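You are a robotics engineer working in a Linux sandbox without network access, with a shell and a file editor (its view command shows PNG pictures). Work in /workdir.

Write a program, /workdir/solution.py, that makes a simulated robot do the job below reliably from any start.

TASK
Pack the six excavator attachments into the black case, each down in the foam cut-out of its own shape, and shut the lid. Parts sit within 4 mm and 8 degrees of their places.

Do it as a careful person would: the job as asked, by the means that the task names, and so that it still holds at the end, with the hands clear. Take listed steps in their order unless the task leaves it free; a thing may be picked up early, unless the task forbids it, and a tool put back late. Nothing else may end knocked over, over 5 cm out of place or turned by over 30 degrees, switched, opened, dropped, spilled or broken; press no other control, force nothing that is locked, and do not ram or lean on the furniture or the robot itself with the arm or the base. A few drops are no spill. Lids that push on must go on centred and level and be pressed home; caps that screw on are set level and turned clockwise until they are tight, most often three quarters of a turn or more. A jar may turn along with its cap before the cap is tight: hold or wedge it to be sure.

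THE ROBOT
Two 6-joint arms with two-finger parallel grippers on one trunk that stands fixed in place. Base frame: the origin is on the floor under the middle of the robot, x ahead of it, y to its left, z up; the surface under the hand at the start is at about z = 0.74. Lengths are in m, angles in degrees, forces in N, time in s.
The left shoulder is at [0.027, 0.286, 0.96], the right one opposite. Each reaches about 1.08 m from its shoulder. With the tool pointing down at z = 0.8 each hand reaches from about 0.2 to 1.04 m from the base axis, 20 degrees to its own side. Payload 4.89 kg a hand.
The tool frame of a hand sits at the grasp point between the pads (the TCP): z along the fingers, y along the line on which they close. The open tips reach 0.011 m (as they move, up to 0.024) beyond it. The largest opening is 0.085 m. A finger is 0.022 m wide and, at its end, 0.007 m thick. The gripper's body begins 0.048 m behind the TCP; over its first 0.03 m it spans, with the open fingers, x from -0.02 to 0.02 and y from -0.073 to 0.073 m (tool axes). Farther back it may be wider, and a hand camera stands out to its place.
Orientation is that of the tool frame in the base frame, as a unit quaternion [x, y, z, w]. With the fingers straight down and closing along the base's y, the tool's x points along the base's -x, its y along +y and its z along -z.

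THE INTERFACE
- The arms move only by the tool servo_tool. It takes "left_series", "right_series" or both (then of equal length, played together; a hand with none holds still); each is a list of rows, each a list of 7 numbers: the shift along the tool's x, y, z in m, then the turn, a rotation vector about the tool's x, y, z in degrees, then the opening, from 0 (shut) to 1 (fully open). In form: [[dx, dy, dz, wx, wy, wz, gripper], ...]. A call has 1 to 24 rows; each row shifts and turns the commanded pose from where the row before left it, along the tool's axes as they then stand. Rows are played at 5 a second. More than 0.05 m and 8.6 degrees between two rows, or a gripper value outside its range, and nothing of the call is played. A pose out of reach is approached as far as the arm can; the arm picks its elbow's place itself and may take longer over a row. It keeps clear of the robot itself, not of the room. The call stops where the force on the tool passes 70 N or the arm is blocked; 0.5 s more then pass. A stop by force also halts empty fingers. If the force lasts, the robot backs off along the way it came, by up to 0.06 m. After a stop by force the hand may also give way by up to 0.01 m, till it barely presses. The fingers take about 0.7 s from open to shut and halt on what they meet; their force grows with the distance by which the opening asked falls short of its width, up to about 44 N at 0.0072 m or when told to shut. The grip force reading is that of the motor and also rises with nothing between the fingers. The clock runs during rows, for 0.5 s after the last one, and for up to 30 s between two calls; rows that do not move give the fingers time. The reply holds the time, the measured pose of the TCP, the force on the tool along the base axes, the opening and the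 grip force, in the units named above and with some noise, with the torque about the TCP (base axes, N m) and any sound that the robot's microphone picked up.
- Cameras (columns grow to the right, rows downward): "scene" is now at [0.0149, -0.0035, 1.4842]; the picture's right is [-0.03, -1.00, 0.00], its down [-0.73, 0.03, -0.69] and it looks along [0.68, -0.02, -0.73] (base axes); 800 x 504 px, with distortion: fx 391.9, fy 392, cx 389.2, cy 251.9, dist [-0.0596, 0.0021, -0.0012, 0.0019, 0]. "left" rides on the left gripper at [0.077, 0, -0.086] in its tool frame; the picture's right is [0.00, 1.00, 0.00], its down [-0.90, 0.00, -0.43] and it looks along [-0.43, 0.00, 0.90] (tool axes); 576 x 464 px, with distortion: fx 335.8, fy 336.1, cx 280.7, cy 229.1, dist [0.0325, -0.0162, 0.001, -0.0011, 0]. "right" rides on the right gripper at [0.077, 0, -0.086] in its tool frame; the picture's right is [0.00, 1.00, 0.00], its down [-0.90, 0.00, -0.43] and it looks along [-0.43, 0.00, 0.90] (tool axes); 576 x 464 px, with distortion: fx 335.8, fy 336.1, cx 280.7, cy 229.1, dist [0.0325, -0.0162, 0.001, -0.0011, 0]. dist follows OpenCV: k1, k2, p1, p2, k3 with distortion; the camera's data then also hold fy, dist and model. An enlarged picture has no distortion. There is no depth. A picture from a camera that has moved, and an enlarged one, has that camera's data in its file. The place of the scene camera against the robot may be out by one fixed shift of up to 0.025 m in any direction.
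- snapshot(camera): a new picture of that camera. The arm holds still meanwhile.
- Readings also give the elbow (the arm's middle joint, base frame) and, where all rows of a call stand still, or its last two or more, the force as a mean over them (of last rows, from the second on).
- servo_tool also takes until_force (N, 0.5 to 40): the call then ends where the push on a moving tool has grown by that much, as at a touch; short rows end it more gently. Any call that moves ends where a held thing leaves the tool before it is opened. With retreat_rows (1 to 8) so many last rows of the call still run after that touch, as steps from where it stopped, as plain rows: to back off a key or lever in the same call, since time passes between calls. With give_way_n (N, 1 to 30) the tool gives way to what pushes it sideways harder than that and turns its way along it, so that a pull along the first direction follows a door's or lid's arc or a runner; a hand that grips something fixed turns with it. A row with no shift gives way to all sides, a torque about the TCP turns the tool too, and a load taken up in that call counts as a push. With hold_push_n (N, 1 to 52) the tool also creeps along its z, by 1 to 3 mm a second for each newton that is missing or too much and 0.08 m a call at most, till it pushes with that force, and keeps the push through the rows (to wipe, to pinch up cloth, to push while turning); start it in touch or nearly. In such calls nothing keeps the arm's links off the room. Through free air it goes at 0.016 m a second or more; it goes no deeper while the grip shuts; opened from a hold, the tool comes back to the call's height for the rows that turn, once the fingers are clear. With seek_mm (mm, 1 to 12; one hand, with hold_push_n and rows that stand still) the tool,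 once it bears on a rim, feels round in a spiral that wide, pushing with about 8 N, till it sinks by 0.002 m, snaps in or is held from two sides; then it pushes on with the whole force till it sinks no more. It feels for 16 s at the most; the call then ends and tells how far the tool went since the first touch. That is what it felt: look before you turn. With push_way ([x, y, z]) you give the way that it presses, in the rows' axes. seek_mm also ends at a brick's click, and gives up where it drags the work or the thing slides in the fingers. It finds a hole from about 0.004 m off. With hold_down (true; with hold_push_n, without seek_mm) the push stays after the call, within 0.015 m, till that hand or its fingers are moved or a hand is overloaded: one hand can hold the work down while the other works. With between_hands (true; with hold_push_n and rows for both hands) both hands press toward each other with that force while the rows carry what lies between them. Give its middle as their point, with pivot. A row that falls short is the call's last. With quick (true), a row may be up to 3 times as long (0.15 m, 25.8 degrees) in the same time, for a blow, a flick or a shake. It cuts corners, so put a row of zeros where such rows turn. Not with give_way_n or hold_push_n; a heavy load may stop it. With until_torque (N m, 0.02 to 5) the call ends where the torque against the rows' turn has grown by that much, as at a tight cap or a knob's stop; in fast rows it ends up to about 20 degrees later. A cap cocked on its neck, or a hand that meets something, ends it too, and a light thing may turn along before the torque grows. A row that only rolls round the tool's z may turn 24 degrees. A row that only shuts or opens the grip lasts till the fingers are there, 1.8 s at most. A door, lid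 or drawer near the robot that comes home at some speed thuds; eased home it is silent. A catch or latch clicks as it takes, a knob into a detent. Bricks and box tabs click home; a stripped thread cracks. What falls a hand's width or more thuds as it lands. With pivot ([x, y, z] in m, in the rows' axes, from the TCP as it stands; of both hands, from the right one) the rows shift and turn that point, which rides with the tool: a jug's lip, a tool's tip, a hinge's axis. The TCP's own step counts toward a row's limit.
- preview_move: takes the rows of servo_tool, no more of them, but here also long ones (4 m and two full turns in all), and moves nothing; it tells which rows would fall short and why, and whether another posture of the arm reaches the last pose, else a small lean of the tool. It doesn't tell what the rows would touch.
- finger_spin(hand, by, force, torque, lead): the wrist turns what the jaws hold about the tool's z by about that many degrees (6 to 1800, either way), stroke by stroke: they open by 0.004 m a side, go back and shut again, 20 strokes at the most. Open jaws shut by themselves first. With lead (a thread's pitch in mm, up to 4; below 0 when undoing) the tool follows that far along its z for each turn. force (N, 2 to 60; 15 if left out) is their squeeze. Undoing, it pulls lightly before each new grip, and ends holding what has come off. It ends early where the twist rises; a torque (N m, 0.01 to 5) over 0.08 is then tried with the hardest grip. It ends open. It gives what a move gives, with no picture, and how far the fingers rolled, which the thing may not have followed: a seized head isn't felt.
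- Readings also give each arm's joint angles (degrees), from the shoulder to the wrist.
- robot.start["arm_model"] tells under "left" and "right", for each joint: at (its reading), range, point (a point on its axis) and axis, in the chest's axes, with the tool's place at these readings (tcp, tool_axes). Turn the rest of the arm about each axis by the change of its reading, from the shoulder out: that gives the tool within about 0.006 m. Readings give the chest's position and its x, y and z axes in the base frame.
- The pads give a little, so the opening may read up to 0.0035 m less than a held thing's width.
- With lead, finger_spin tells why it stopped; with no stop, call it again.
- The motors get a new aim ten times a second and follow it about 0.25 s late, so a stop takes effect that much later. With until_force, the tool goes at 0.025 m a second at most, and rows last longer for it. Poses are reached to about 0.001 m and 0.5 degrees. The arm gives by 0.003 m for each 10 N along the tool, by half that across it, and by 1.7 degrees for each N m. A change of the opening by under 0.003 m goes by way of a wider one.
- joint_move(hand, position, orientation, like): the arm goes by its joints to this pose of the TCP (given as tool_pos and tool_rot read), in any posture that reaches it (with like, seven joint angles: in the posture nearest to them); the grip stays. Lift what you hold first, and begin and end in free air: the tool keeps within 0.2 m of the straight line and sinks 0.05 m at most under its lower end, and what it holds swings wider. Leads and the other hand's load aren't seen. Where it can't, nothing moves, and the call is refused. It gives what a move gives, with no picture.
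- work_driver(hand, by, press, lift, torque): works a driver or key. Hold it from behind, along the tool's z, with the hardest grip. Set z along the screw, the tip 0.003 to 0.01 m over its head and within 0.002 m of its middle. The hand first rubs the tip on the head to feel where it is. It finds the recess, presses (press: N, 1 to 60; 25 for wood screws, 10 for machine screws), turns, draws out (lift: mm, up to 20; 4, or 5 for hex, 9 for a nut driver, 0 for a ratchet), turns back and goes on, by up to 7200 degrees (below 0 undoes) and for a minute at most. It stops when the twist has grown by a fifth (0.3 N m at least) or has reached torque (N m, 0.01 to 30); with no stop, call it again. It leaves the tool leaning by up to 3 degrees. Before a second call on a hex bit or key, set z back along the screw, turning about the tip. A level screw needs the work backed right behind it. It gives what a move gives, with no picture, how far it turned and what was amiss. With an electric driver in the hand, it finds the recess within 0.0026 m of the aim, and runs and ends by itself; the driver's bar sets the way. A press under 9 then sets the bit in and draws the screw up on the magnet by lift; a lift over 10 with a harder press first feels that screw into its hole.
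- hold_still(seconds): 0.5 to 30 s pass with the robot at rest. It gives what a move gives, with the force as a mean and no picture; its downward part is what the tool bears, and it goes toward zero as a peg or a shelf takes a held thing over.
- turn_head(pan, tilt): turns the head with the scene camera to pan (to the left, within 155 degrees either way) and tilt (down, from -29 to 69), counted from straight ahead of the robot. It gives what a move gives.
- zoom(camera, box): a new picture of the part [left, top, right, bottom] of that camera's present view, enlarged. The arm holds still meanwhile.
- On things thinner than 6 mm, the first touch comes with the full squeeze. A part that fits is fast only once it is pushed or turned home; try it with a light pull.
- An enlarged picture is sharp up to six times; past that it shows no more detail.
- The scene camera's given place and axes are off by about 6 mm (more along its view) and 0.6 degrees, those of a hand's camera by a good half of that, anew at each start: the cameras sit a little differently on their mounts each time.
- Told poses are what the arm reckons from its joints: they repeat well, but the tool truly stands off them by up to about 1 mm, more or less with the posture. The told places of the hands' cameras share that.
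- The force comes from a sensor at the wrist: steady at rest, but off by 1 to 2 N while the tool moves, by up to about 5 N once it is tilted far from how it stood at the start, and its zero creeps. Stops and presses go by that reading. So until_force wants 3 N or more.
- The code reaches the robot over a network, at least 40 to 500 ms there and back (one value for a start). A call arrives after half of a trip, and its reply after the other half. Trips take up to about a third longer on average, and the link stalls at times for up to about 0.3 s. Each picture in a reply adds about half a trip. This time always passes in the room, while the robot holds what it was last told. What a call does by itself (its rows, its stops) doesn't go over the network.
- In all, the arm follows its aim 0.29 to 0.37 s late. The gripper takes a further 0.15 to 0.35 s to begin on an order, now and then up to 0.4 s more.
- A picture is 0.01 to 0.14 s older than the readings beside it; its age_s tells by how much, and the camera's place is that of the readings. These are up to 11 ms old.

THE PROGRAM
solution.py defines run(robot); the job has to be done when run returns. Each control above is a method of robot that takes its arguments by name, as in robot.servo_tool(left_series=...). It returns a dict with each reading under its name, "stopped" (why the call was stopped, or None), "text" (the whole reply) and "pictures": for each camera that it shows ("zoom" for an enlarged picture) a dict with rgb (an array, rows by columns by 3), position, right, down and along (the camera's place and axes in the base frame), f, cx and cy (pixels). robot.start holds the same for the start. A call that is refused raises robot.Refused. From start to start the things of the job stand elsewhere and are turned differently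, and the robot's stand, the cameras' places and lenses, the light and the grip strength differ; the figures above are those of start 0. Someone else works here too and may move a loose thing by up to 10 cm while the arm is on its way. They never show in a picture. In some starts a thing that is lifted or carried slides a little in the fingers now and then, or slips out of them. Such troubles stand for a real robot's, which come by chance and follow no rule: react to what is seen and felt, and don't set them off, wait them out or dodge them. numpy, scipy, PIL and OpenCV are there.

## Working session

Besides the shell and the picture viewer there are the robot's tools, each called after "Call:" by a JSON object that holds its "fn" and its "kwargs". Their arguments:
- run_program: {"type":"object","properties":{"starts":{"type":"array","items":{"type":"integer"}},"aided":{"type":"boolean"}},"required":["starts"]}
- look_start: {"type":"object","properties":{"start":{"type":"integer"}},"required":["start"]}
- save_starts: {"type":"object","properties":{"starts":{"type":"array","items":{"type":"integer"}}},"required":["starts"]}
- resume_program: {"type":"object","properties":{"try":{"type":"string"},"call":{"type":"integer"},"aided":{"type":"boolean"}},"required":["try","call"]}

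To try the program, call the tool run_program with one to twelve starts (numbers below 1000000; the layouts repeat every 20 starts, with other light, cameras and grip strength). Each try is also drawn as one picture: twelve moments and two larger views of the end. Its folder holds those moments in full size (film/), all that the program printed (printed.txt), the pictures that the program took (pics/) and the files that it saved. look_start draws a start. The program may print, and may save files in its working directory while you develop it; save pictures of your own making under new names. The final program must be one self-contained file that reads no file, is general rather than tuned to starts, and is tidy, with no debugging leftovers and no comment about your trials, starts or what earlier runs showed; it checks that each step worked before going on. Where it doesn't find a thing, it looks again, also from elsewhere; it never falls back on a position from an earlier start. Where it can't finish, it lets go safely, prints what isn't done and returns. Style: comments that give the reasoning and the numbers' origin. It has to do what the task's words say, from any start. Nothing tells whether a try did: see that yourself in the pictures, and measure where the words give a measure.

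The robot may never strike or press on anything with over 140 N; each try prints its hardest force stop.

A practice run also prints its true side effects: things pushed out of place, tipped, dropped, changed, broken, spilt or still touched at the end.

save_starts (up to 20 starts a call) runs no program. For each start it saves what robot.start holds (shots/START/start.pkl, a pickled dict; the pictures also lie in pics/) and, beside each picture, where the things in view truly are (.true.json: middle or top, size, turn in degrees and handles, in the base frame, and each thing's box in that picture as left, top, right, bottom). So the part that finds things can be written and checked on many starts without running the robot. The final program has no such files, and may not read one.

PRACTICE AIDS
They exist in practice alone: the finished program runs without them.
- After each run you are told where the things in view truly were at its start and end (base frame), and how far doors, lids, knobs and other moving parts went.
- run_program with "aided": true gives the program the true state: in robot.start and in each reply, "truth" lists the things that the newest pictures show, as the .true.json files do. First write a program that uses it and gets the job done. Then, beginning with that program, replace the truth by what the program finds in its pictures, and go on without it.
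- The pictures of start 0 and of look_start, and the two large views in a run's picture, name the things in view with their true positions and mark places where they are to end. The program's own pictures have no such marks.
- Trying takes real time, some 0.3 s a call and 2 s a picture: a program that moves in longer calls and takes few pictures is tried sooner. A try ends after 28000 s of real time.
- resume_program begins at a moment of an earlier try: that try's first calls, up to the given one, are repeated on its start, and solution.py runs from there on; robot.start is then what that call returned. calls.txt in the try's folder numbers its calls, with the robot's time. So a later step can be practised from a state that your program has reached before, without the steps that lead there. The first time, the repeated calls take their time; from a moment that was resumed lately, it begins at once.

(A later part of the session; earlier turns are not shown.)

```bash
cd /workdir && cat src/50_job.py | sed -n 1,420p
```

```text
# ------------------------------------------------------------------ the job

HIGH = 0.41  # over the table: the hands are then 13 cm above the open lid
STAND_OFF = 0.055  # from a grip back to where the hand looks at the part; the tips are over the tallest part
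LEANS = range(-40, 46, 5)
# Where there is no room to come square on, the pads may meet a part askew: it rights itself as they close.
CANTS = (0, 4, -4, 8, -8)
# Places from which a hand looks over its half of the table: x, y to its own side, height, lean to the middle.
LOOKOUTS = [(0.66, 0.34, HIGH, 0), (0.66, 0.17, HIGH, 10), (0.8, 0.33, 0.34, 12), (0.48, 0.2, HIGH, 0),
            (0.55, 0.48, HIGH, 0)]

# A way to move a part: the tool's poses at both ends, the part's pose in the tool, and whether it is
# only set down on the table, to be taken anew. Failures are counted under key.
Move = namedtuple("Move", "cost hand key width pick place held relay")


def lid_sweep(case, start, edge, slopes, swivel):
    """Lid angles, tool poses and openings that take the lid down with an edge (0: front, 1 or -1: a side) loose
    between the fingers. One finger pushes it until its own weight takes over, at about 70 degrees; then it rests
    on the other's pad. slopes are the tool's angles to the lid when that is open, half shut and shut: at the end
    the lower pad is a ramp, which lets the edge down as it draws away. swivel brings the start within reach."""
    rests = np.array([(0, 0), (7.5, 0), (LIP[2] - LID_FRONT, LIP[4])]) * MM  # wall and lip: inwards, upwards
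    if edge == 0:  # the lip lets the fingertip stay outside the case, and go on 4 mm past the end
        origin, last, depths = shift(y=LID_FRONT * MM), -1.1, ((3, 16), (-1 * MM, 15 * MM))
    else:  # the fingertip has to leave the gap when that is 7 mm
        origin, last = flat(edge * RIM_OUTSIDE[0] * MM, -0.17, 0, edge * 90), 2.4
        rests, depths = rests[:2], ((3, 6, 18), (5 * MM, 14 * MM, 22 * MM))
    # The last rows are 1 mm long, so that the lid comes home without a thud.
    angles = np.r_[np.arange(start, last + 11, -2.5), last + np.arange(10, 3, -1), last + np.linspace(3, 0, 13)]
    pads, needs = [], []  # the lower fingertip's frame, and the opening that the lid needs from there
    for angle in angles:
        slope = np.radians(np.interp(angle, (last, 55, LID_OPEN), slopes[::-1]))
        aside = swivel * np.sin(np.radians(min(angle, 90))) ** 2
        along, across = np.array([np.cos(slope), -np.sin(slope)]), np.array([np.sin(slope), np.cos(slope)])
        top = np.array([0, LID_THICK * MM])
        under = (rests @ across).min() - np.interp(angle, (75, 90), (0, 4 * MM))
        depth = max(0, top @ along) + np.interp(angle, *depths)
        corner = depth + 11 * MM * abs(np.sin(np.radians(aside)))  # the deeper corner of a fingertip
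        over = max(top @ across, (top[1] + corner * np.sin(slope)) / np.cos(slope))  # the top's edge or its face
        pad = frame(np.c_[(-1, 0, 0), (0, *across), (0, *along)], (0, *(along * depth + across * under)))
        pads.append(lid_frame(case, angle) @ origin @ pad @ turn("y", aside))
        needs.append(over - under + 6 * MM)
    outwards = -(case @ origin)[:3, 1]
    pads += [shift(*outwards * away) @ shift(z=-abs(edge) * min(away, 6 * MM)) @ pads[-1] for away in np.arange(1, 17) * MM]
    angles = np.r_[angles, np.zeros(16)].clip(0)
    # The opening changes once at most: small changes go by way of a wider one, which would drop the edge.
    early, late = np.max(needs, where=angles[:len(needs)] >= min(start, 48), initial=0), max(needs)
    openings = np.where((angles > 58) & (late - early > 6 * MM), early, late)
    return angles, np.array([pad @ shift(0, o / 2, -tip_reach(o)) for pad, o in zip(pads, openings)]), openings


class Job:
    def __init__(self, robot):
        self.robot = robot
        self.hands = [Hand(robot, name) for name in HANDS]
        self.head = Camera("scene", robot.start["pictures"]["scene"])
        self.table_z, self.case, self.lid = TABLE_Z, None, LID_OPEN
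        self.packed = {}  # the poses, in the case, of the parts that are down in it
        self.where = {}  # the poses of the other parts, as last seen
        self.trodden = []  # places where parts have lain: there is table under and between them
        self.trail = defaultdict(list)  # for each part, the places where it has lain or been carried
        self.failures = Counter()  # of (part, hand, grip)

    # -------------------------------------------------------------- what stands where

    def things(self, but=None, packed=True):
        """(pose, shape) of the lid and of the parts."""
        poses = {**self.where, **{name: self.case @ pose for name, pose in self.packed.items() if packed}}
        return [(lid_frame(self.case, self.lid), LID)] + [
            (poses[p.name], p.shape) for p in PARTS if p.name in poses and p is not but]

    def obstacles(self, hand, but=None, lid=True):
        """What hand has to keep off. With None for hand, the other arm is left out: it will make way."""
        other = [(np.eye(4), h.boxes()) for h in self.hands if hand not in (h, None)]
        if self.case is None:  # then anything up to the lid's height may be anywhere
            return Obstacles(self.table_z + 0.27, other)
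        return Obstacles(self.table_z, other + [(self.case, BASE_BOXES)]
                         + [(lid_frame(self.case, self.lid), LID_BOXES)] * lid
                         + [(pose, shape.prisms) for pose, shape in self.things(but)[1:]])

    def ground(self):
        """What must be table: all between the case and the places where parts have lain, and behind the case.
        The table's near edge may run right in front of them."""
        return ConvexHull([*self.trodden, *(pose[:2, 3] for pose in self.where.values()),
                           *carry(self.case, BASE.corners)[:, :2], *(self.case[:2, 3] + rect(0.3, 0.45, -0.3, 0.3))])

    def hazard(self, ground, points):
        """How bad it is to lose a part at these places; 1 low over open table. Near the ground's edge it may
        fall off the table, from high up it bounces far, and on the case's rim it topples."""
        height = np.maximum(0, points[..., 2] - self.table_z - 0.08)
        return (1 + 12 * np.logaddexp(0, beyond(ground, points) / 0.017) + 100 * height
                + 2 * (np.abs(off_case(self.case, points)) < 0.025))

    def space(self, hand, but=None, load=None):
        return Space(hand.arm, self.obstacles(hand, but), hand.opening, load)

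    def rest(self, hand):
        """Takes a hand up and out to its own side."""
        pose = flat(0.42, 0.56 * hand.side, self.table_z + HIGH, -45 * hand.side) @ DOWN
        if apart(hand.pose, pose)[0] > 0.02:
            hand.travel(pose, self.space(hand), 0.03)

    def make_way(self, hand):
        for other in self.hands:
            if other is not hand:
                self.rest(other)

    # -------------------------------------------------------------- looking

    def head_view(self):
        corners = [(*(WORK_MIDDLE + (WORK_HALF - 0.06) * s), self.table_z + z)
                   for s in itertools.product((1, -1), repeat=2) for z in (0, 0.05)]
        picture = self.robot.zoom(camera="scene", box=self.head.box(np.eye(4), corners))["pictures"]["zoom"]
        return View(picture, self.head, [(hand.pose, GRIPPER) for hand in self.hands])

    def table_views(self):
        """Pictures of the table from one place after another, for as long as they are asked for."""
        yield self.head_view()
        for x, y, height, lean in LOOKOUTS:
            for hand in self.hands:
                pose = flat(x, y * hand.side, self.table_z + height, -90 * hand.side) @ DOWN @ turn("y", -lean)
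                if y < 0.3 or self.case is not None:
                    self.make_way(hand)
                space = self.space(hand)
                if space.room(pose)[0] > 0.025:
                    hand.travel(pose, space, 0.03)
                    yield hand.look()

    def views_of(self, points, distances):
        """Pictures of these points: up to three from each hand, the nearer first, with as many of them in
        sight and the hand turned as many ways as can be."""
        middle, blockers = points.mean(0), self.things()[:1]
        for hand in sorted(self.hands, key=lambda h: np.linalg.norm(h.pose[:3, 3] - middle)):
            space, fingers, best = Space(hand.arm, self.obstacles(None), hand.opening), finger_shape(hand.opening), {}
            for yaw, lean, distance in itertools.product(range(-150, 151, 30), (0, 15, -15), distances):
                tool = turn("z", yaw) @ DOWN @ turn("y", lean)
                # The points go a little above the picture's middle, clear of the fingers.
                tool[:3, 3] = middle - carry(tool @ hand.camera.mount, (0, -0.12 * distance, distance))
                if space.room(tool)[0] > 0.04:
                    pixels = hand.camera.pixels(tool, points)
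                    shown = ((pixels > 0) & (pixels < hand.camera.size)).all(1) & ~hidden(
                        points, (tool @ hand.camera.mount)[:3, 3], blockers + [(tool, fingers)])
                    if yaw not in best or shown.mean() - 0.3 * distance > best[yaw][0]:
                        best[yaw] = shown.mean() - 0.3 * distance, tool

            def merit(yaws):
                return 2 * min(best[yaw][0] for yaw in yaws) - abs(np.exp(1j * np.radians(yaws)).mean())
            for yaw in sorted(max(itertools.combinations(best, min(3, len(best))), key=merit) if best else (),
                              key=lambda yaw: yaw * hand.side):
                self.make_way(hand)
                hand.travel(best[yaw][1], self.space(hand), 0.035)
                yield hand.look(middle + 1.5 * (points - middle))

    def case_views(self):
        grid = itertools.product(np.linspace(-0.14, 0.14, 9), np.linspace(-0.09, 0.09, 7), [FOAM * MM])
        return self.views_of(carry(self.case, list(grid)), (0.29, 0.36))

    def case_in(self, view, near=None):
        result = find_case(view, Foam(self.packed), self.table_z, near)
        return result.pose if result.support > 0.55 and result.seen > 200 else None

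    def follow_case(self, view, guess, blockers=()):
        """The case's pose as a close picture shows it. It is light and may have been nudged."""
        result = fit([view], Foam(self.packed), guess, spread((1.5, 1.5, 0.5), (0.1, 0.1, 0.5)), 3 * MM,
                     [*self.things(packed=False), *blockers])
        if result.support < 0.58 or apart(result.pose, guess)[0] > 4 * MM:
            raise Setback("the case is not where it was")
        if apart(result.pose, self.case)[0] > 2 * MM:  # less may be the arm's own error
            self.case = level(result.pose, self.table_z)
        return result.pose

    def survey(self):
        """Finds the case, measures it and the cameras' places, and notes the parts that were in sight."""
        for hand in self.hands:
            hand.move(shift(z=max(0.0, self.table_z + HIGH - hand.pose[2, 3])) @ hand.aim)
        views, cases = [], []
        for view in self.table_views():
            views.append(view)
            cases.append(self.case_in(view))
            if len(views) >= 3 and any(case is not None for case in cases):
                break
        else:
            raise Setback("the open case was not found")
        self.case = level([case for case in cases if case is not None][-1], self.table_z)
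        sightings = []
        for view in self.case_views():
            case = self.case_in(view, self.case)
            if case is not None:
                sightings.append((view, fit([view], Foam(self.packed), case, spread(5, 2), 2 * MM, self.things()).pose))
        # If the case was moved meanwhile, only the later pictures count.
        sightings = [(view, pose) for view, pose in sightings if apart(pose, sightings[-1][1])[0] < 0.02]
        if len(sightings) < 3 or len({view.camera for view, _ in sightings}) < len(HANDS):
            raise Setback("the case could not be measured")
        self.case = calibrate(sightings, self.table_z)
        self.table_z = self.case[2, 3]
        if cases[0] is not None:
            self.head.fix = inv(views[0].told) @ self.case @ inv(cases[0]) @ views[0].pose
        for part in PARTS:
            finds = [find for find in (self.sight(view, part) for view in views) if find]
            if finds:
                self.where[part.name] = max(finds, key=lambda f: f.merit).pose

    def sight(self, view, part, middle=WORK_MIDDLE, half=WORK_HALF):
        """The part as this picture shows it standing upright, or None."""
        lid = self.things()[:1]
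        finds = [find_part(view, part, place, self.case, lid)[0] for place in blobs(view, part, self.case, lid, middle, half)[:4]]
        finds = [f for f in finds if f.merit > 1.0 and f.support > 0.55 and tilt_of(f.pose) < 15]
        return max(finds, key=lambda f: f.merit, default=None)

    def inspect(self, part, place):
        """Looks closely at a place for the part, however it may lie. A wrong pose may fit one picture, but not three."""
        around = np.r_[ring(*place, part.shape.radius + 0.015), ring(*place, 0.02)]
        views = list(itertools.islice(self.views_of(np.insert(around, 2, self.table_z + 0.025, 1), (0.2, 0.26)), 3))
        lid = self.things()[:1]
        finds = [(find.merit, find.pose) for view in views for spot in blobs(view, part, self.case, lid, place, 0.11)[:2]
                 for find in find_part(view, part, spot, self.case, lid, any_way=True) if find.merit > 0.8]
        fits = [refine(views, part, pose, self.case, self.things()) for _, pose in leading(finds, 8, 10, 0.008)]
        best = max(fits, key=lambda f: f.support - tilt_of(f.pose) / 2500, default=None)
        if best and best.support > 0.55:
            self.where[part.name] = best.pose

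    def lost(self):
        return [part for part in PARTS if part.name not in self.packed and part.name not in self.where]

    def search(self):
        """Looks from place after place until it is known where every part is. A part that fell may have
        toppled, so patches of its colour are looked at closely, if within a bounce or a roll of its trail."""
        tried = defaultdict(list)
        for view in itertools.chain(self.table_views(), self.case_views()):
            for part in self.lost():
                find = self.sight(view, part)
                if find and (find.merit > 1.15 or not self.trail[part.name]):
                    self.where[part.name] = find.pose
                    continue
                places = blobs(view, part, self.case, self.things()[:1], WORK_MIDDLE, WORK_HALF)
                for place in sorted(places, key=lambda p: nearest(p, self.trail[part.name])):
                    if part in self.lost() and nearest(place, self.trail[part.name]) < 0.16 and nearest(place, tried[part.name]) > 0.04:
                        tried[part.name].append(place)
                        self.inspect(part, place)
            if not self.lost():
                return

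    def seated(self, view, case, part):
        """The part's pose in the case if the picture shows it down in its cut-out, within the 4 mm and 8 degrees
        asked for; else None. An empty cut-out has much the same edges, so the colour counts too."""
        seat, blockers = case @ part.seat, self.things(part) + [(case, BASE)]
        result = fit([view], part.shape, seat, spread(1.5, (2, 2, 3)), 3 * MM, blockers)
        likeness = Clues(view, part, seat[:2, 3], case, self.things()[:1]).judge(result.pose)
        distance, angle = apart(result.pose, seat)
        if (result.support + 0.3 * likeness > 0.75 and distance < 3.2 * MM
                and (tilt_of(result.pose) if part.name == "magnet" else angle) < 6):
            return inv(case) @ fit([view], part.shape, seat, spread((1, 1, 0.1), (0.1, 0.1, 2)), 2.5 * MM, blockers).pose
        return None

    def review(self):
        """Looks where the case stands now and which parts are down in it."""
        confirmed, seen = {}, False
        for view in self.case_views():
            case = self.case_in(view, self.case)
            if case is not None:
                with suppress(Setback):
                    case, seen = self.follow_case(view, level(case, self.table_z)), True
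                    poses = {part.name: self.seated(view, case, part) for part in PARTS if part.name not in self.where}
                    confirmed.update({name: pose for name, pose in poses.items() if pose is not None})
            if seen and confirmed.keys() >= self.packed.keys():
                break
        if not seen:
            raise Setback("the case is not where it was")
        self.packed = confirmed

    # -------------------------------------------------------------- choosing a move

    def rate(self, part, pose, taking, cants=(0,)):
        """For each hand, grip, flip and lean: the tool's pose to take the part from pose or to leave it
        there, and how awkward that is."""
        obstacles, tools, costs = self.obstacles(None, part), [], []
        for hand, grip in itertools.product(self.hands, part.grips):
            space = Space(hand.arm, obstacles, grip.width * MM + (REACH_IN if taking else LET_GO))
            grips = np.array([grip_frame(grip, flip, lean) for flip in (0, 180) for lean in LEANS])
            tips = shift(z=tip_reach(grip.width * MM))
            at = np.array([pose @ turn("z", t) @ grips @ tips @ turn("x", cant) @ inv(tips) for t in part.turns for cant in cants])
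            stages = [at, shift(z=0.02) @ at, at @ shift(z=-STAND_OFF) if taking else shift(z=0.04) @ at]
            cost = space.strain(stages).max(0) + 1.2 * np.abs(np.resize(cants, (len(at), 1)))
            best = cost.argmin(0), np.arange(len(grips))
            tools += list(at[best])
            costs += list(cost[best])
        return np.array(tools), np.array(costs)

    def bias(self, hand, pick):
        """A hand keeps to its own side, and to where it already stands."""
        distance, angle = apart(pick @ shift(z=-STAND_OFF), hand.pose)
        return 2 - 4 * hand.side * pick[1, 3] - 2 * (distance < 0.03 and angle < 12)

    def spots(self, part, roll=0.0):
        """Places on free table, where both hands reach well, at which the part could be set down and roll a little.
        The robot faces the table squarely, so the whole rectangle round the known ground will do."""
        ground, obstacles = self.ground(), self.obstacles(None, part)
        (x0, y0), (x1, y1) = np.maximum(ground.min_bound + roll, (0.4, -0.5)), np.minimum(ground.max_bound - roll, (0.9, 0.5))
        grid = np.array(list(itertools.product(np.arange(x0, x1, 0.02), np.arange(y0, y1, 0.02))))
        # A ball stands for the part, 10 mm off other things.
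        obstacles.table_z = 0.0
        grid = grid[obstacles.room(np.c_[grid, np.tile((self.table_z + 0.03, part.shape.radius + roll), (len(grid), 1))]) > 0.01]
        merits = -np.abs(grid[:, 1]) - np.maximum(grid[:, 0], 0.55) - 2 * np.maximum(beyond(ground, grid), -0.06)
        return [place for _, place in leading(zip(merits, (shift(*xy, self.table_z) for xy in grid)), 10, distance=0.07)]

    def level_moves(self, part):
        """The best move to the cut-out, and, if that is awkward, moves to spots from which it goes better."""
        holds = list(itertools.product(self.hands, part.grips, (0, 180), LEANS))
        keys = [(part.name, hand.name, grip) for hand, grip, _, _ in holds]
        # Leaning pads touch less of the part, and past -30 degrees the camera sees the cut-outs very flat.
        own = np.array([grip.penalty + lean ** 2 / 150 + max(0, -30 - lean) + 4 * self.failures[key]
                        for key, (_, grip, _, lean) in zip(keys, holds)])
        picks, to_pick = self.rate(part, self.where[part.name], True, CANTS)
        to_pick += own + [self.bias(hand, pick) for (hand, *_), pick in zip(holds, picks)]
        if np.isinf(to_pick).all():
            return []

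        def best(places, costs, relay):
            k = costs.argmin()
            hand, grip, flip, lean = holds[k]
            return Move(costs[k], hand, keys[k], grip.width * MM, picks[k], places[k], inv(grip_frame(grip, flip, lean)), relay)
        places, to_place = self.rate(part, self.case @ part.seat, False)
        moves = [best(places, to_pick + to_place, False)]
        if moves[0].cost > to_pick.min() + (own + to_place).min() + RELAY_COST:
            for spot, yaw in itertools.product(self.spots(part), np.arange(0, 360 / len(part.turns), 45)):
                tools, at_spot = self.rate(part, spot @ turn("z", yaw), True)
                afterwards = (own + at_spot + to_place).min() + min(5, self.hazard(self.ground(), spot[:3, 3]) / 3)
                moves.append(best(tools, to_pick + at_spot + RELAY_COST + afterwards, True))
        return moves

    def turning_moves(self, part):
        """Moves for a part that has toppled: it is gripped as it lies, turned, and set down on a free spot.
        If it is not upright then, it has to face so that a hand can take it for the next turn."""
        pose, obstacles, turning = self.where[part.name], self.obstacles(None, part), Turning(part)
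        headings = np.array([spot @ turn("z", yaw) for spot in self.spots(part, 0.02) for yaw in range(0, 360, 30)]).reshape(-1, 4, 4)

        def strain(hand, k, poses):
            tools = poses @ turning.grips[k][0]
            return 0.6 * Space(hand.arm, obstacles, turning.grips[k][1] + REACH_IN).strain([tools, tools @ shift(z=-STAND_OFF)]).max(0)

        @lru_cache(None)
        def next_turn(i):
            costs = turning.taking[:, i]
            return np.min([strain(hand, k, headings @ turning.attitudes[i]) + costs[k] - costs.min()
                           for k in costs.argsort()[:6] for hand in self.hands], 0)
        options, moves = [], []
        for (k, (tool, _, penalty)), hand in itertools.product(enumerate(turning.grips), self.hands):
            lean = 180 - tilt_of(pose @ tool)
            if lean < 75:
                cost = (strain(hand, k, pose) + penalty / 2 + (lean / 32) ** 2 + self.bias(hand, pose @ tool)
                        + 6 * self.failures[part.name, hand.name, k] + 2 * RELAY_COST)
                options += [(cost + turning.leaving[k, i], hand, k, i) for i in turning.leaving[k].argsort()[:2]]
        for cost, hand, k, i in sorted(options, key=lambda option: option[0])[:40 * bool(len(headings))]:
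            if np.isfinite(cost):
                (tool, width, _), goals = turning.grips[k], headings @ turning.attitudes[i]
                costs = (strain(hand, k, goals) + (0 if turning.upright[i] else next_turn(i))
                         + self.hazard(self.ground(), headings[:, :3, 3]) + [np.dot(apart(goal, pose), (3, 1 / 90)) for goal in goals])
                moves.append(Move(cost + costs.min(), hand, (part.name, hand.name, k), width, pose @ tool,
                                  goals[costs.argmin()] @ tool, inv(tool), True))
        return moves

    def choose(self, part):
        moves = self.level_moves(part)
        if not moves or (tilt_of(self.where[part.name]) > 15 and min(move.cost for move in moves) > 25):
            moves += self.turning_moves(part)
        move = min(moves, key=lambda m: m.cost, default=None)
        if move is None or np.isinf(move.cost):
            del self.where[part.name]  # it may have been seen wrongly
            raise Setback(f"no hand has room to take the {part.name} to its place")
        return move

    # -------------------------------------------------------------- one part

    def find_again(self, view, part):
        """Brings the poses of the part and of its neighbours up to date from a close picture."""
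        known = self.where.pop(part.name)
        self.trail[part.name].append(known[:2, 3])
        result = refine([view], part, known, self.case, self.things())
        for other in PARTS:
            if other.name not in self.packed and (other is not part or result.support < 0.7):
                find = self.sight(view, other, known[:2, 3], 0.2)
                if find and (find.support > result.support if other is part else find.merit > 1.15):
                    self.where[other.name] = find.pose
        if part.name not in self.where and result.support > 0.58:
            self.where[part.name] = result.pose

    def take(self, part):
        """Grips the part. It may have been moved meanwhile, so it is found anew from just above."""
        seen_by, steady = None, False
        for _ in range(6):
            move = self.choose(part)
            hand, above, known = move.hand, move.pick @ shift(z=-STAND_OFF), self.where[part.name]
            distance, angle = apart(hand.pose, above)
            self.make_way(hand)
            if abs(hand.asked - move.width - REACH_IN) > 1 * MM:
                hand.fingers(move.width + REACH_IN)
            hand.travel(above, self.space(hand))
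            if steady or (seen_by is hand and distance < 0.03 and angle < 15):
                break
            self.find_again(hand.look(), part)
            if part in self.lost():
                self.failures[move.key] += 1  # should it be there after all, another grip gives another view
                self.inspect(part, self.trail[part.name][-1])
                raise Setback(f"the {part.name} was not found as it was last seen")
            # Two close looks that agree are enough, even if the choice between like grips still wavers.
            change = carry(known, part.shape.corners) - carry(self.where[part.name], part.shape.corners)
            seen_by, steady = hand, seen_by is not None and np.abs(change).max() < 3 * MM
        else:
            raise Setback(f"the {part.name} keeps changing its place")
        pose = self.where[part.name]
        if hand.move(move.pick, until_force=6):
            result = fit([hand.look()], part.shape, pose, spread((3, 3, 1.5), (1, 1, 3)), 3 * MM, self.things(part) + [(self.case, BASE)])
            if result.support > 0.5 and apart(result.pose, pose)[0] < 3.5 * MM:
                hand.fingers(0.0)
                # The pads give by up to 3.5 mm.
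                if -5 * MM < hand.opening - move.width < 3 * MM:
                    self.trodden.append(self.where.pop(part.name)[:2, 3])
                    return move
```

```bash
cd /workdir && cat src/50_job.py | sed -n 420,640p; cat src/40_motion.py
```

```text
                    return move
                hand.fingers(move.width + REACH_IN)
        self.failures[move.key] += 0.3
        hand.move(above)
        raise Setback(f"the {part.name} could not be gripped")

    def hold_in(self, view, hand, part, held):
        """The part's pose in the tool. It can slide between the pads and swing about the line through them."""
        pads = hand.pose @ shift(z=tip_reach(hand.opening) - 6 * MM)

        def trial(pose, change=np.eye(4)):
            return fit([view], part.shape, pads @ change @ inv(pads) @ pose, spread((3, 0.7, 2), (0.7, 4, 2)), 3 * MM,
                       self.things(), pads)
        best = trial(hand.pose @ held)
        if best.support < 0.7:
            changes = [shift(x * MM, 0, z * MM) @ turn("y", swing)
                       for x, z, swing in itertools.product((-10, -5, 0, 5, 10), (-5, 0, 5), range(-24, 25, 8))]
            changes += [turn(axis, angle) for axis in "xz" for angle in (-8, -4, 4, 8)]
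            best = trial(max((trial(hand.pose @ held, change) for change in changes), key=lambda f: f.support).pose)
        if best.support < 0.55:
            raise Setback(f"the {part.name} does not sit in the fingers as it was taken")
        return inv(hand.pose) @ best.pose

    def bring(self, hand, part, held, goal):
        """Lifts the part and carries it to just over the goal, no higher than the things around it ask for."""
        space = self.space(hand, load=(held, part.shape))
        tools = np.array([shift(z=lift) @ goal @ inv(held) for lift in np.arange(0.026, 0.08, 0.004)])
        lifted, over = shift(z=0.02) @ hand.aim, tools[np.argmax(np.minimum(space.room(tools), 0.013))]
        corners = Route(space, lifted, over, 0.013, partial(self.hazard, self.ground())).corners()
        if not hand.move(lifted, 0.01) or not hand.holding():
            raise Setback(f"the {part.name} could not be lifted")
        hand.follow(corners, 0.03)

    def insert(self, part, move):
        """Lowers the held part into its cut-out. Part and foam are measured in one picture, so that
        the errors of the arm and of the camera's place drop out."""
        hand, held = move.hand, move.held
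        seat = inv(self.case) @ move.place @ held
        self.bring(hand, part, held, self.case @ seat)
        over = shift(z=(FOAM - FLOOR + 5) * MM)
        # If it lands on the foam, it is tried again a little to each side.
        offsets = [(0, 0), (0, 0), (1, 0), (-1, 0), (0, 1), (0, -1)]
        for _ in range(12):
            view = hand.look()
            held = self.hold_in(view, hand, part, held)
            goal = self.follow_case(view, self.case, [(hand.pose @ held, part.shape)]) @ seat
            tool = goal @ shift(*np.array(offsets[0]) * 1.2 * MM) @ inv(held)
            fingers, rest, spare, _ = self.space(hand).gaps([tool, over @ tool])
            if fingers.min() < -2 * MM or rest.min() < 3 * MM or spare.min() < 1 * MM:
                raise Setback(f"the {part.name} has slid too far in the fingers")
            distance, angle = apart(hand.pose, over @ tool)
            if not hand.move(over @ tool, 0.01, until_force=5):
                break
            if distance > 4 * MM or angle > 3:
                continue
            # Rows of 1.5 mm keep the push small: the arm stops 0.3 s late.
            hand.move(shift(z=-1.5 * MM) @ tool, 1.5 * MM, until_force=5)
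            if (hand.pose @ held)[2, 3] - goal[2, 3] < 4 * MM or not hand.holding():
                return
            hand.move(over @ tool, 0.01)
            offsets.pop(0)
            if not offsets:
                break
        raise Setback(f"the {part.name} does not go into its cut-out")

    def set_down(self, hand, part, held):
        """Lowers the part until it touches, and lets go."""
        if hand.holding():
            foot = carry(hand.pose @ held, part.shape.corners)[:, 2].min()
            hand.move(shift(z=self.table_z - foot - 2 * MM) @ hand.aim, 2 * MM, until_force=5)
        if hand.holding():
            pose = hand.pose @ held
            self.where[part.name] = level(pose, self.table_z) if tilt_of(pose) < 60 else pose
            hand.fingers(hand.opening + 2 * MM + LET_GO)
        hand.move(hand.aim @ shift(z=-STAND_OFF), 0.008)

    def put_aside(self, hand, part, held):
        """Sets the part down on the nearest free spot; where it is, if there is no way to one."""
        goals = [spot @ turn("z", yaw) for spot in self.spots(part) for yaw in range(0, 360, 30)]
        space = Space(hand.arm, self.obstacles(hand), hand.opening + LET_GO)
        costs = [space.strain(goal @ inv(held)) + np.dot(apart(goal, hand.pose @ held), (20, 1 / 60))
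                 + self.hazard(self.ground(), goal[:3, 3]) / 3 for goal in goals]
        if np.isfinite(costs).any():
            with suppress(Setback):
                self.bring(hand, part, held, goals[np.argmin(costs)])
        self.set_down(hand, part, held)

    def pack(self, part):
        """One move of a part: into its cut-out, or to a better spot."""
        move = self.take(part)
        hand, first = move.hand, len(move.hand.track)
        try:
            if move.relay:
                self.failures[move.key] += 0.5  # should the part end up as it was, another way is tried
                self.bring(hand, part, move.held, move.place @ move.held)
                return self.set_down(hand, part, move.held)
            self.insert(part, move)
        except Setback:
            if not hand.holding():
                hand.move(shift(z=0.04) @ hand.aim)
                raise Setback(f"the {part.name} slipped out") from None
            self.failures[move.key] += 1
            self.put_aside(hand, part, move.held)
            raise
        finally:
            self.trail[part.name] += hand.track[first:]
        if hand.holding():
            hand.fingers(hand.opening + 2 * MM + LET_GO)
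        hand.move(shift(z=0.04) @ hand.aim, 0.015)
        view = hand.look()
        pose = self.seated(view, self.follow_case(view, self.case, [(self.case @ part.seat, part.shape)]), part)
        if pose is None:
            raise Setback(f"the {part.name} is not down in its cut-out")
        self.packed[part.name] = pose

    def pack_all(self):
        """Packs the parts in their order, which leaves the fingers most room. One that is lost or lies on
        the case comes first; one that keeps giving trouble waits until the others have had their turn."""
        def rank(part):
            urgent = part in self.lost() or off_case(self.case, carry(self.where[part.name], part.shape.corners)).min() < 0
            return tries[part.name] // 4 - urgent
        tries, unsure = Counter(), False
        while max(tries.values(), default=0) < 16:
            waiting = [part for part in PARTS if part.name not in self.packed]
            try:
                if unsure or not waiting:
                    tries["review"] += 0.5
                    self.review()
                    unsure = False
                    if len(self.packed) == len(PARTS):
                        return
                    continue
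                part = min(waiting, key=rank)
                tries[part.name] += 1
                if part in self.lost():
                    self.search()
                    tries[part.name] += 4 * (part in self.lost())  # three searches in vain are enough
                else:
                    self.pack(part)
            except Setback as setback:
                print("Setback:", setback)
                unsure = bool(self.lost()) or "case" in str(setback)
        raise Setback("the tries are used up")

    # -------------------------------------------------------------- the lid

    def lid_sweeps(self):
        """The sweeps that an arm can make, the plainest first."""
        kinds = [(0, (first, 0, last), swivel) for last in (55, 59, 48) for first in (0, -20, -35) for swivel in (0, 25, -25)]
        kinds += [(edge, (first, middle, last), -edge * swivel) for last in (45, 52, 35)
                  for first, middle in ((0, 0), (20, 20), (32, 32), (41, 41), (-15, 0)) for swivel in (40, 55, 20) for edge in (1, -1)]
        obstacles, lid = self.obstacles(None, lid=False), Obstacles(-1.0, [(np.eye(4), LID_BOXES)])
        for kind in kinds:
            angles, sweep, openings = lid_sweep(self.case, self.lid, *kind)
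            if openings[-1] > FULL_OPENING:
                continue
            to_lid = np.array([inv(lid_frame(self.case, angle)) for angle in angles])
            found = []
            for hand, flip in itertools.product(self.hands, (0, 180)):
                tools = sweep @ turn("z", flip)
                path = np.r_[[tools[0] @ shift(z=-0.045)], tools]
                fingers, rest, spare, roll = Space(hand.arm, obstacles, openings[-1]).gaps(path)
                if spare.min() > 0.01 and rest.min() > 9 * MM and fingers.min() > -3 * MM:
                    bodies = [np.r_[placed(T @ tool[None], hand_balls(opening)[FINGER_BALLS:])[0], placed(T[None], links)[0]]
                              for T, tool, opening, links in zip(to_lid, tools, openings, hand.arm.solve(tools)[2])]
                    if lid.room(np.array(bodies)).min() > 0:
                        found.append((np.abs(roll).max() / 900 - spare.min(), hand, tools))
            if found:
                yield (*min(found, key=lambda f: f[0])[1:], openings, angles)

    def measure_lid(self):
        for view in self.case_views():
            angle, support = lid_angle(view, self.case, np.arange(0, LID_OPEN + 1, 2.5))
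            if support > 0.55:
                self.lid = angle
                return
        raise Setback("the lid could not be seen")

    def shut_lid(self):
        if self.lid > 60:  # lower than that it sinks by itself
            hand, tools, openings, angles = next(self.lid_sweeps(), (None,) * 4)
            if hand is None:
                raise Setback("no hand can follow the lid")
            self.make_way(hand)
            hand.fingers(openings[0])
            hand.travel(tools[0] @ shift(z=-0.045), self.space(hand))
            if hand.move(tools[0], until_force=6):
                hand.play(tools[1:], openings[1:], until_force=20)
            reached = angles[np.argmin([apart(hand.pose, tool)[0] for tool in tools])]
            self.lid = reached if reached > 65 else 0.0
            hand.fingers(FULL_OPENING)
            hand.move(hand.aim @ shift(z=-0.05))
        self.measure_lid()
        if self.lid > 1.0:  # 4 mm at the front edge
            raise Setback(f"the lid stands {self.lid:.0f} degrees open")


def attempt(step, tries=3):
    """Whether a step works within a few tries."""
    for _ in range(tries):
        try:
            step()
            return True
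        except Setback as setback:
            print("Setback:", setback)
    return False


def run(robot):
    job = Job(robot)
    done = attempt(job.survey) and attempt(job.pack_all, 1) and attempt(job.shut_lid)
    for hand in job.hands:
        attempt(lambda: job.rest(hand))
    if done:
        print("All six parts are packed and the lid is shut.")
    else:
        print("Not done:", *(f"the {part.name} is not packed;" for part in PARTS if part.name not in job.packed),
              "the lid is not shut.")


# ------------------------------------------------------------------ moving

class Setback(Exception):
    """A step did not work out. It can be tried again from what the cameras then show."""


def to_chart(tool, near_yaw):
    """A tool pose as place, yaw (the one nearest near_yaw) and lean. On straight lines in these six
    numbers a thing that is held level stays level."""
    turned = Rotation.from_matrix((tool @ DOWN)[:3, :3])
    yaw = near_yaw + wrap(2 * np.degrees(np.arctan2(*turned.as_quat()[2:])) - near_yaw)
    return np.r_[tool[:3, 3], yaw, np.degrees((Rotation.from_euler("z", -yaw, degrees=True) * turned).as_rotvec()[:2])]


def from_chart(q):
    zero = np.zeros(len(q))
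    turned = (Rotation.from_rotvec(np.radians(np.c_[zero, zero, q[:, 3]]))
              * Rotation.from_rotvec(np.radians(np.c_[q[:, 4:], zero])))
    tools = np.tile(np.eye(4), (len(q), 1, 1))
    tools[:, :3, :3], tools[:, :3, 3] = turned.as_matrix(), q[:, :3]
    return tools @ DOWN


def through(corners, step, degrees):
    """Points at most step and degrees apart on the lines through corners in the chart, without the first."""
    d = np.diff(corners, axis=0)
    counts = np.maximum(np.linalg.norm(d[:, :3], axis=1) / step, (np.abs(d[:, 3]) + np.linalg.norm(d[:, 4:], axis=1)) / degrees)
    return np.vstack([np.linspace(a, b, 2 + int(count))[1:] for a, b, count in zip(corners, corners[1:], counts)])


class Space:
    """The room that one hand has, with its fingers at some opening and perhaps a load: (pose in the tool, shape)."""

    def __init__(self, arm, obstacles, opening, load=None):
        self.arm, self.obstacles, self.balls = arm, obstacles, hand_balls(opening)
        if load is not None:
            points = carry(load[0], load[1].points[::12])
            self.balls = np.r_[self.balls, np.c_[points, np.zeros(len(points))]]

    def gaps(self, tools):
        """At each tool pose: the fingers' gap, that of all the rest, the reach to spare and the last joint's angle."""
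        tools = np.reshape(tools, (-1, 4, 4))
        spare, roll, links = self.arm.solve(tools)
        gaps = self.obstacles.room(np.concatenate([placed(tools, self.balls), links], 1), 0.06)
        return gaps[:, :FINGER_BALLS].min(1), gaps[:, FINGER_BALLS:].min(1), spare, roll

    def room(self, tools, excused=False):
        """The least gap at each tool pose, or -1 where the arm cannot take it soundly, unless that is excused."""
        fingers, rest, spare, _ = self.gaps(tools)
        return np.where((spare > 3 * MM) | excused, np.minimum(fingers, rest), -1.0)

    def strain(self, tools):
        """How awkward each tool pose is, from 0 to infinite. The fingers are placed to 1 mm and may come that
        near to things; the rest needs 7 mm and should have 20. Spare reach leaves room for corrections."""
        fingers, rest, spare, roll = self.gaps(tools)
        cost = (np.maximum(0, 5 - fingers / MM) + np.maximum(0, 20 - rest / MM) * 0.6
                + np.maximum(0, 35 - spare / MM) * 0.2 + (roll / 130) ** 2)
        return np.where((fingers > 1 * MM) & (rest > 7 * MM) & (spare > 6 * MM), cost, np.inf).reshape(np.shape(tools)[:-2])

    def chart(self, tool):
        """The last joint does not turn full circle, so the yaw is counted the way that it turns."""
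        return to_chart(tool, self.arm.solve(tool[None])[1][0])


class Route:
    """A short way from start to goal that keeps margin off everything, or near ends that have less room, as
    much as they have. With a load, hazard weights the way's length by the places that it leads over."""

    def __init__(self, space, start, goal, margin, hazard=None):
        self.space, self.margin, self.hazard = space, margin, hazard
        self.ends = np.array([space.chart(start), space.chart(goal)])
        self.end_room = np.maximum(space.room([start, goal], True), -0.01) - 1.5 * MM
        self.unsound = space.room(start)[0] == -1

    def clear(self, q):
        away = np.linalg.norm(q[:, None, :3] - self.ends[:, :3], axis=2)
        # A hand that has got just past the sound postures has to be let out of there.
        excused = self.unsound & (away[:, 0] < 0.04) & (np.linalg.norm(q[:, 3:] - self.ends[0, 3:], axis=1) < 15)
        return self.space.room(from_chart(q), excused) >= np.minimum(self.margin, (self.end_room + 0.1 * away).min(1))

    def free(self, corners):
        return self.clear(through(corners, 0.012, 5)).all()

    def cost(self, a, b, weighted=True):
        d, weight = b - a, 1
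        if self.hazard and weighted:  # a load that falls aslant is likelier to topple
            q = np.linspace(a, b, 15)[1::2]
            weight = (self.hazard(q[..., :3]) + ((q[..., 4:] - self.ends[1, 4:]) ** 2).sum(-1) / 12 ** 2).mean(0)
        return weight * np.linalg.norm(d * np.repeat((1, 0.001), 3), axis=-1) + 2 * np.abs(d[..., 2]) + 0.005

    def network(self):
        """Poses over and behind both ends and on a grid, each in a few attitudes, and the legs between them.
        A tool that leans far may have to stand up before it can turn."""
        ends, table_z = self.ends, self.space.obstacles.table_z
        places = [tool[:3, 3] + (0, 0, up) - back * tool[:3, 2] for tool in from_chart(ends)
                  for up, back in ((0.015, 0), (0.03, 0), (0.06, 0), (0.12, 0), (0, 0.04), (0, 0.1), (0, 0.2))]
        low = max(ends[:, 2].min(), table_z + 0.06)
        heights = np.r_[low + np.array([0, 0.028, 0.05]), table_z + np.array([0.17, 0.25, 0.33, 0.41])]
        places += itertools.product(np.arange(0.35, 1.0, 0.08), np.arange(-0.48, 0.5, 0.08), heights)
        attitudes = [*ends[:, 3:], ends[:, 3:].mean(0), *((q[3], 0, 0) for q in ends if np.hypot(*q[4:]) > 35)]
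        nodes = np.array([np.r_[place, attitude] for attitude in attitudes for place in places])
        nodes = np.r_[ends, nodes[self.clear(nodes)]]
        legs = cKDTree(nodes[:, :3]).query_pairs(0.25, output_type="ndarray")
        d = nodes[legs[:, 0]] - nodes[legs[:, 1]]
        length, turned = np.linalg.norm(d[:, :3], axis=1), d[:, 3:].any(1)
        return nodes, legs[(legs[:, 0] < 2) | (length < np.where(turned, 1e-6, 0.125))]

    def search(self, nodes, legs, weighted=False):
        """The cheapest way through a network. Only the legs that it would use are checked."""
        graph, checked = csr_matrix((self.cost(*nodes[legs.T], weighted), legs.T), (len(nodes),) * 2), set()
        while True:
            before = dijkstra(graph, directed=False, indices=0, return_predecessors=True)[1]
            if before[1] < 0:
                raise Setback("a hand has no free way")
            path = [1]
            while path[0]:
                path.insert(0, before[path[0]])
            legs = {tuple(sorted(leg)) for leg in zip(path, path[1:])} - checked
            checked |= legs
            blocked = [leg for leg in legs if not self.free(nodes[list(leg)])]
            if not blocked:
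                return nodes[path]
            for leg in blocked:
                graph[leg] = np.inf

    def total(self, corners):
        return self.cost(corners[:-1], corners[1:]).sum()

    def cut_short(self, corners):
        if len(corners) < 3:
            return corners
        k = next((k for k in range(len(corners) - 1, 1, -1)
                  if self.total(corners[[0, k]]) < 1.01 * self.total(corners[:k + 1]) and self.free(corners[[0, k]])), 1)
        return np.r_[corners[:1], self.cut_short(corners[k:])]

    def drawn_in(self, corners):
        """The grid is coarse, and there may be only 7 cm of table in front of the lid. So the corners are shaken,
        a few at a time, and stay where the way is still free and costs less."""
        corners = np.r_[corners[:1], through(corners, 0.1, 90)]
        random = np.random.default_rng(0)
        for size in np.geomspace(1.5, 0.4, 1500 * (len(corners) > 2)):
            first = random.integers(len(corners) - 2)
            stretch = corners[first:first + random.integers(3, 6)]
            trial = stretch.copy()
            trial[1:-1] += size * random.normal(size=6) * (0.012, 0.012, 0.004, 12, 5, 5) * (random.random(6) < 0.6)
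            if self.total(trial) < self.total(stretch) - 0.003 and self.free(trial):
                stretch[:] = trial
        return corners

    def corners(self):
        if not self.hazard:
            return self.ends if self.free(self.ends) else self.cut_short(self.search(*self.network()))
        # Which side of the lid is best shows only when the ways have been drawn in.
        network = self.network()
        ways = [self.drawn_in(self.cut_short(self.search(*network, weighted))) for weighted in (False, True)]
        return self.cut_short(min(ways, key=self.total))


class Hand:
    def __init__(self, robot, name):
        self.robot, self.name = robot, name
        self.side = 1 if name == "left" else -1
        self.arm = Arm(robot.start["arm_model"][name], np.array(robot.start["chest position"]))
        self.read(robot.start)
        self.aim, self.asked = self.pose, min(self.opening, FULL_OPENING)
        self.camera = Camera(name, robot.start["pictures"][name], self.pose)
        self.track = []  # the places that it has been sent to

    def read(self, reply):
        self.pose = frame(Rotation.from_quat(reply[self.name + "_tool_rot"]).as_matrix(), reply[self.name + "_tool_pos"])
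        self.opening = reply[self.name + "_opening"]

    def play(self, tools, openings=None, **options):
        """One row for each tool pose, and one more to come to rest. Tells whether it got to the last."""
        openings = [self.asked] * len(tools) if openings is None else list(openings)
        steps = list(zip([*tools, tools[-1]], [*openings, openings[-1]]))
        for first in range(0, len(steps), 24):
            rows = []
            for tool, self.asked in steps[first:first + 24]:
                step = untwist(inv(self.aim) @ tool)
                # What passes a row's limits (50 mm, 8.6 degrees) is left to the next row.
                step /= max(1, np.linalg.norm(step[:3]) / 0.0495, np.linalg.norm(step[3:]) / np.radians(8.5))
                rows.append([*step[:3].tolist(), *np.degrees(step[3:]).tolist(), min(1.0, float(self.asked) / FULL_OPENING)])
                self.aim = self.aim @ twist(step)
                self.track.append(tool[:2, 3])
            reply = self.robot.servo_tool(**{self.name + "_series": rows}, **options)
            self.read(reply)
            # Rows count from the last aim, which the arm meets to 1 mm and 0.5 degrees. If it is
            # farther off, or was stopped, the aim is taken from the readings.
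            distance, angle = apart(self.pose, self.aim)
            self.aim = frame((self.pose if angle > 0.7 else self.aim)[:3, :3],
                             (self.pose if distance > 1.3 * MM or reply["stopped"] else self.aim)[:3, 3])
            if reply["stopped"] or distance > 0.012 or angle > 3 or "leant on" in reply["text"]:
                return False
        return True

    def move(self, tool, step=0.04, **options):
        """A short, straight move."""
        start = to_chart(self.aim, 0)
        return self.play(from_chart(through([start, to_chart(tool, start[3])], step, 8)), **options)

    def follow(self, corners, step):
        """Each corner is given twice, so that the arm, which lags, does not cut it."""
        if not self.play(from_chart(through(np.repeat(corners, 2, 0)[1:-1], step, 8))):
            raise Setback(f"the {self.name} hand was stopped on its way")

    def travel(self, goal, space, margin=0.02):
        try:
            corners = Route(space, self.aim, goal, margin).corners()
        except Setback:  # it may have come here through a narrower gap
            corners = Route(space, self.aim, goal, 0.01).corners()
        self.follow(corners, 0.048)

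    def fingers(self, opening):
        """Opens or shuts, and gives the fingers time: they start late by up to 0.75 s."""
        self.play([self.aim] * 3, [opening] * 3)

    def holding(self):
        """Shut fingers that are still apart have a part between them: the thinnest hold is 22 mm."""
        return self.asked == 0 and self.opening > 8 * MM

    def look(self, points=None):
        picture = self.robot.zoom(camera=self.name, box=self.camera.box(self.pose, points))["pictures"]["zoom"]
        return View(picture, self.camera, [(self.pose, finger_shape(self.opening))])

    def boxes(self):
        """The hand, wrist and forearm as obstacles for the other hand."""
        links = self.arm.solve(self.pose[None])[2][0]
        groups = [placed(self.pose[None], hand_balls(self.opening))[0]] + np.array_split(links, 8)
        bounds = [np.c_[(g[:, :3] - g[:, 3:]).min(0), (g[:, :3] + g[:, 3:]).max(0)] / MM for g in groups]
        return [box(*b.ravel()) for b in bounds]
```

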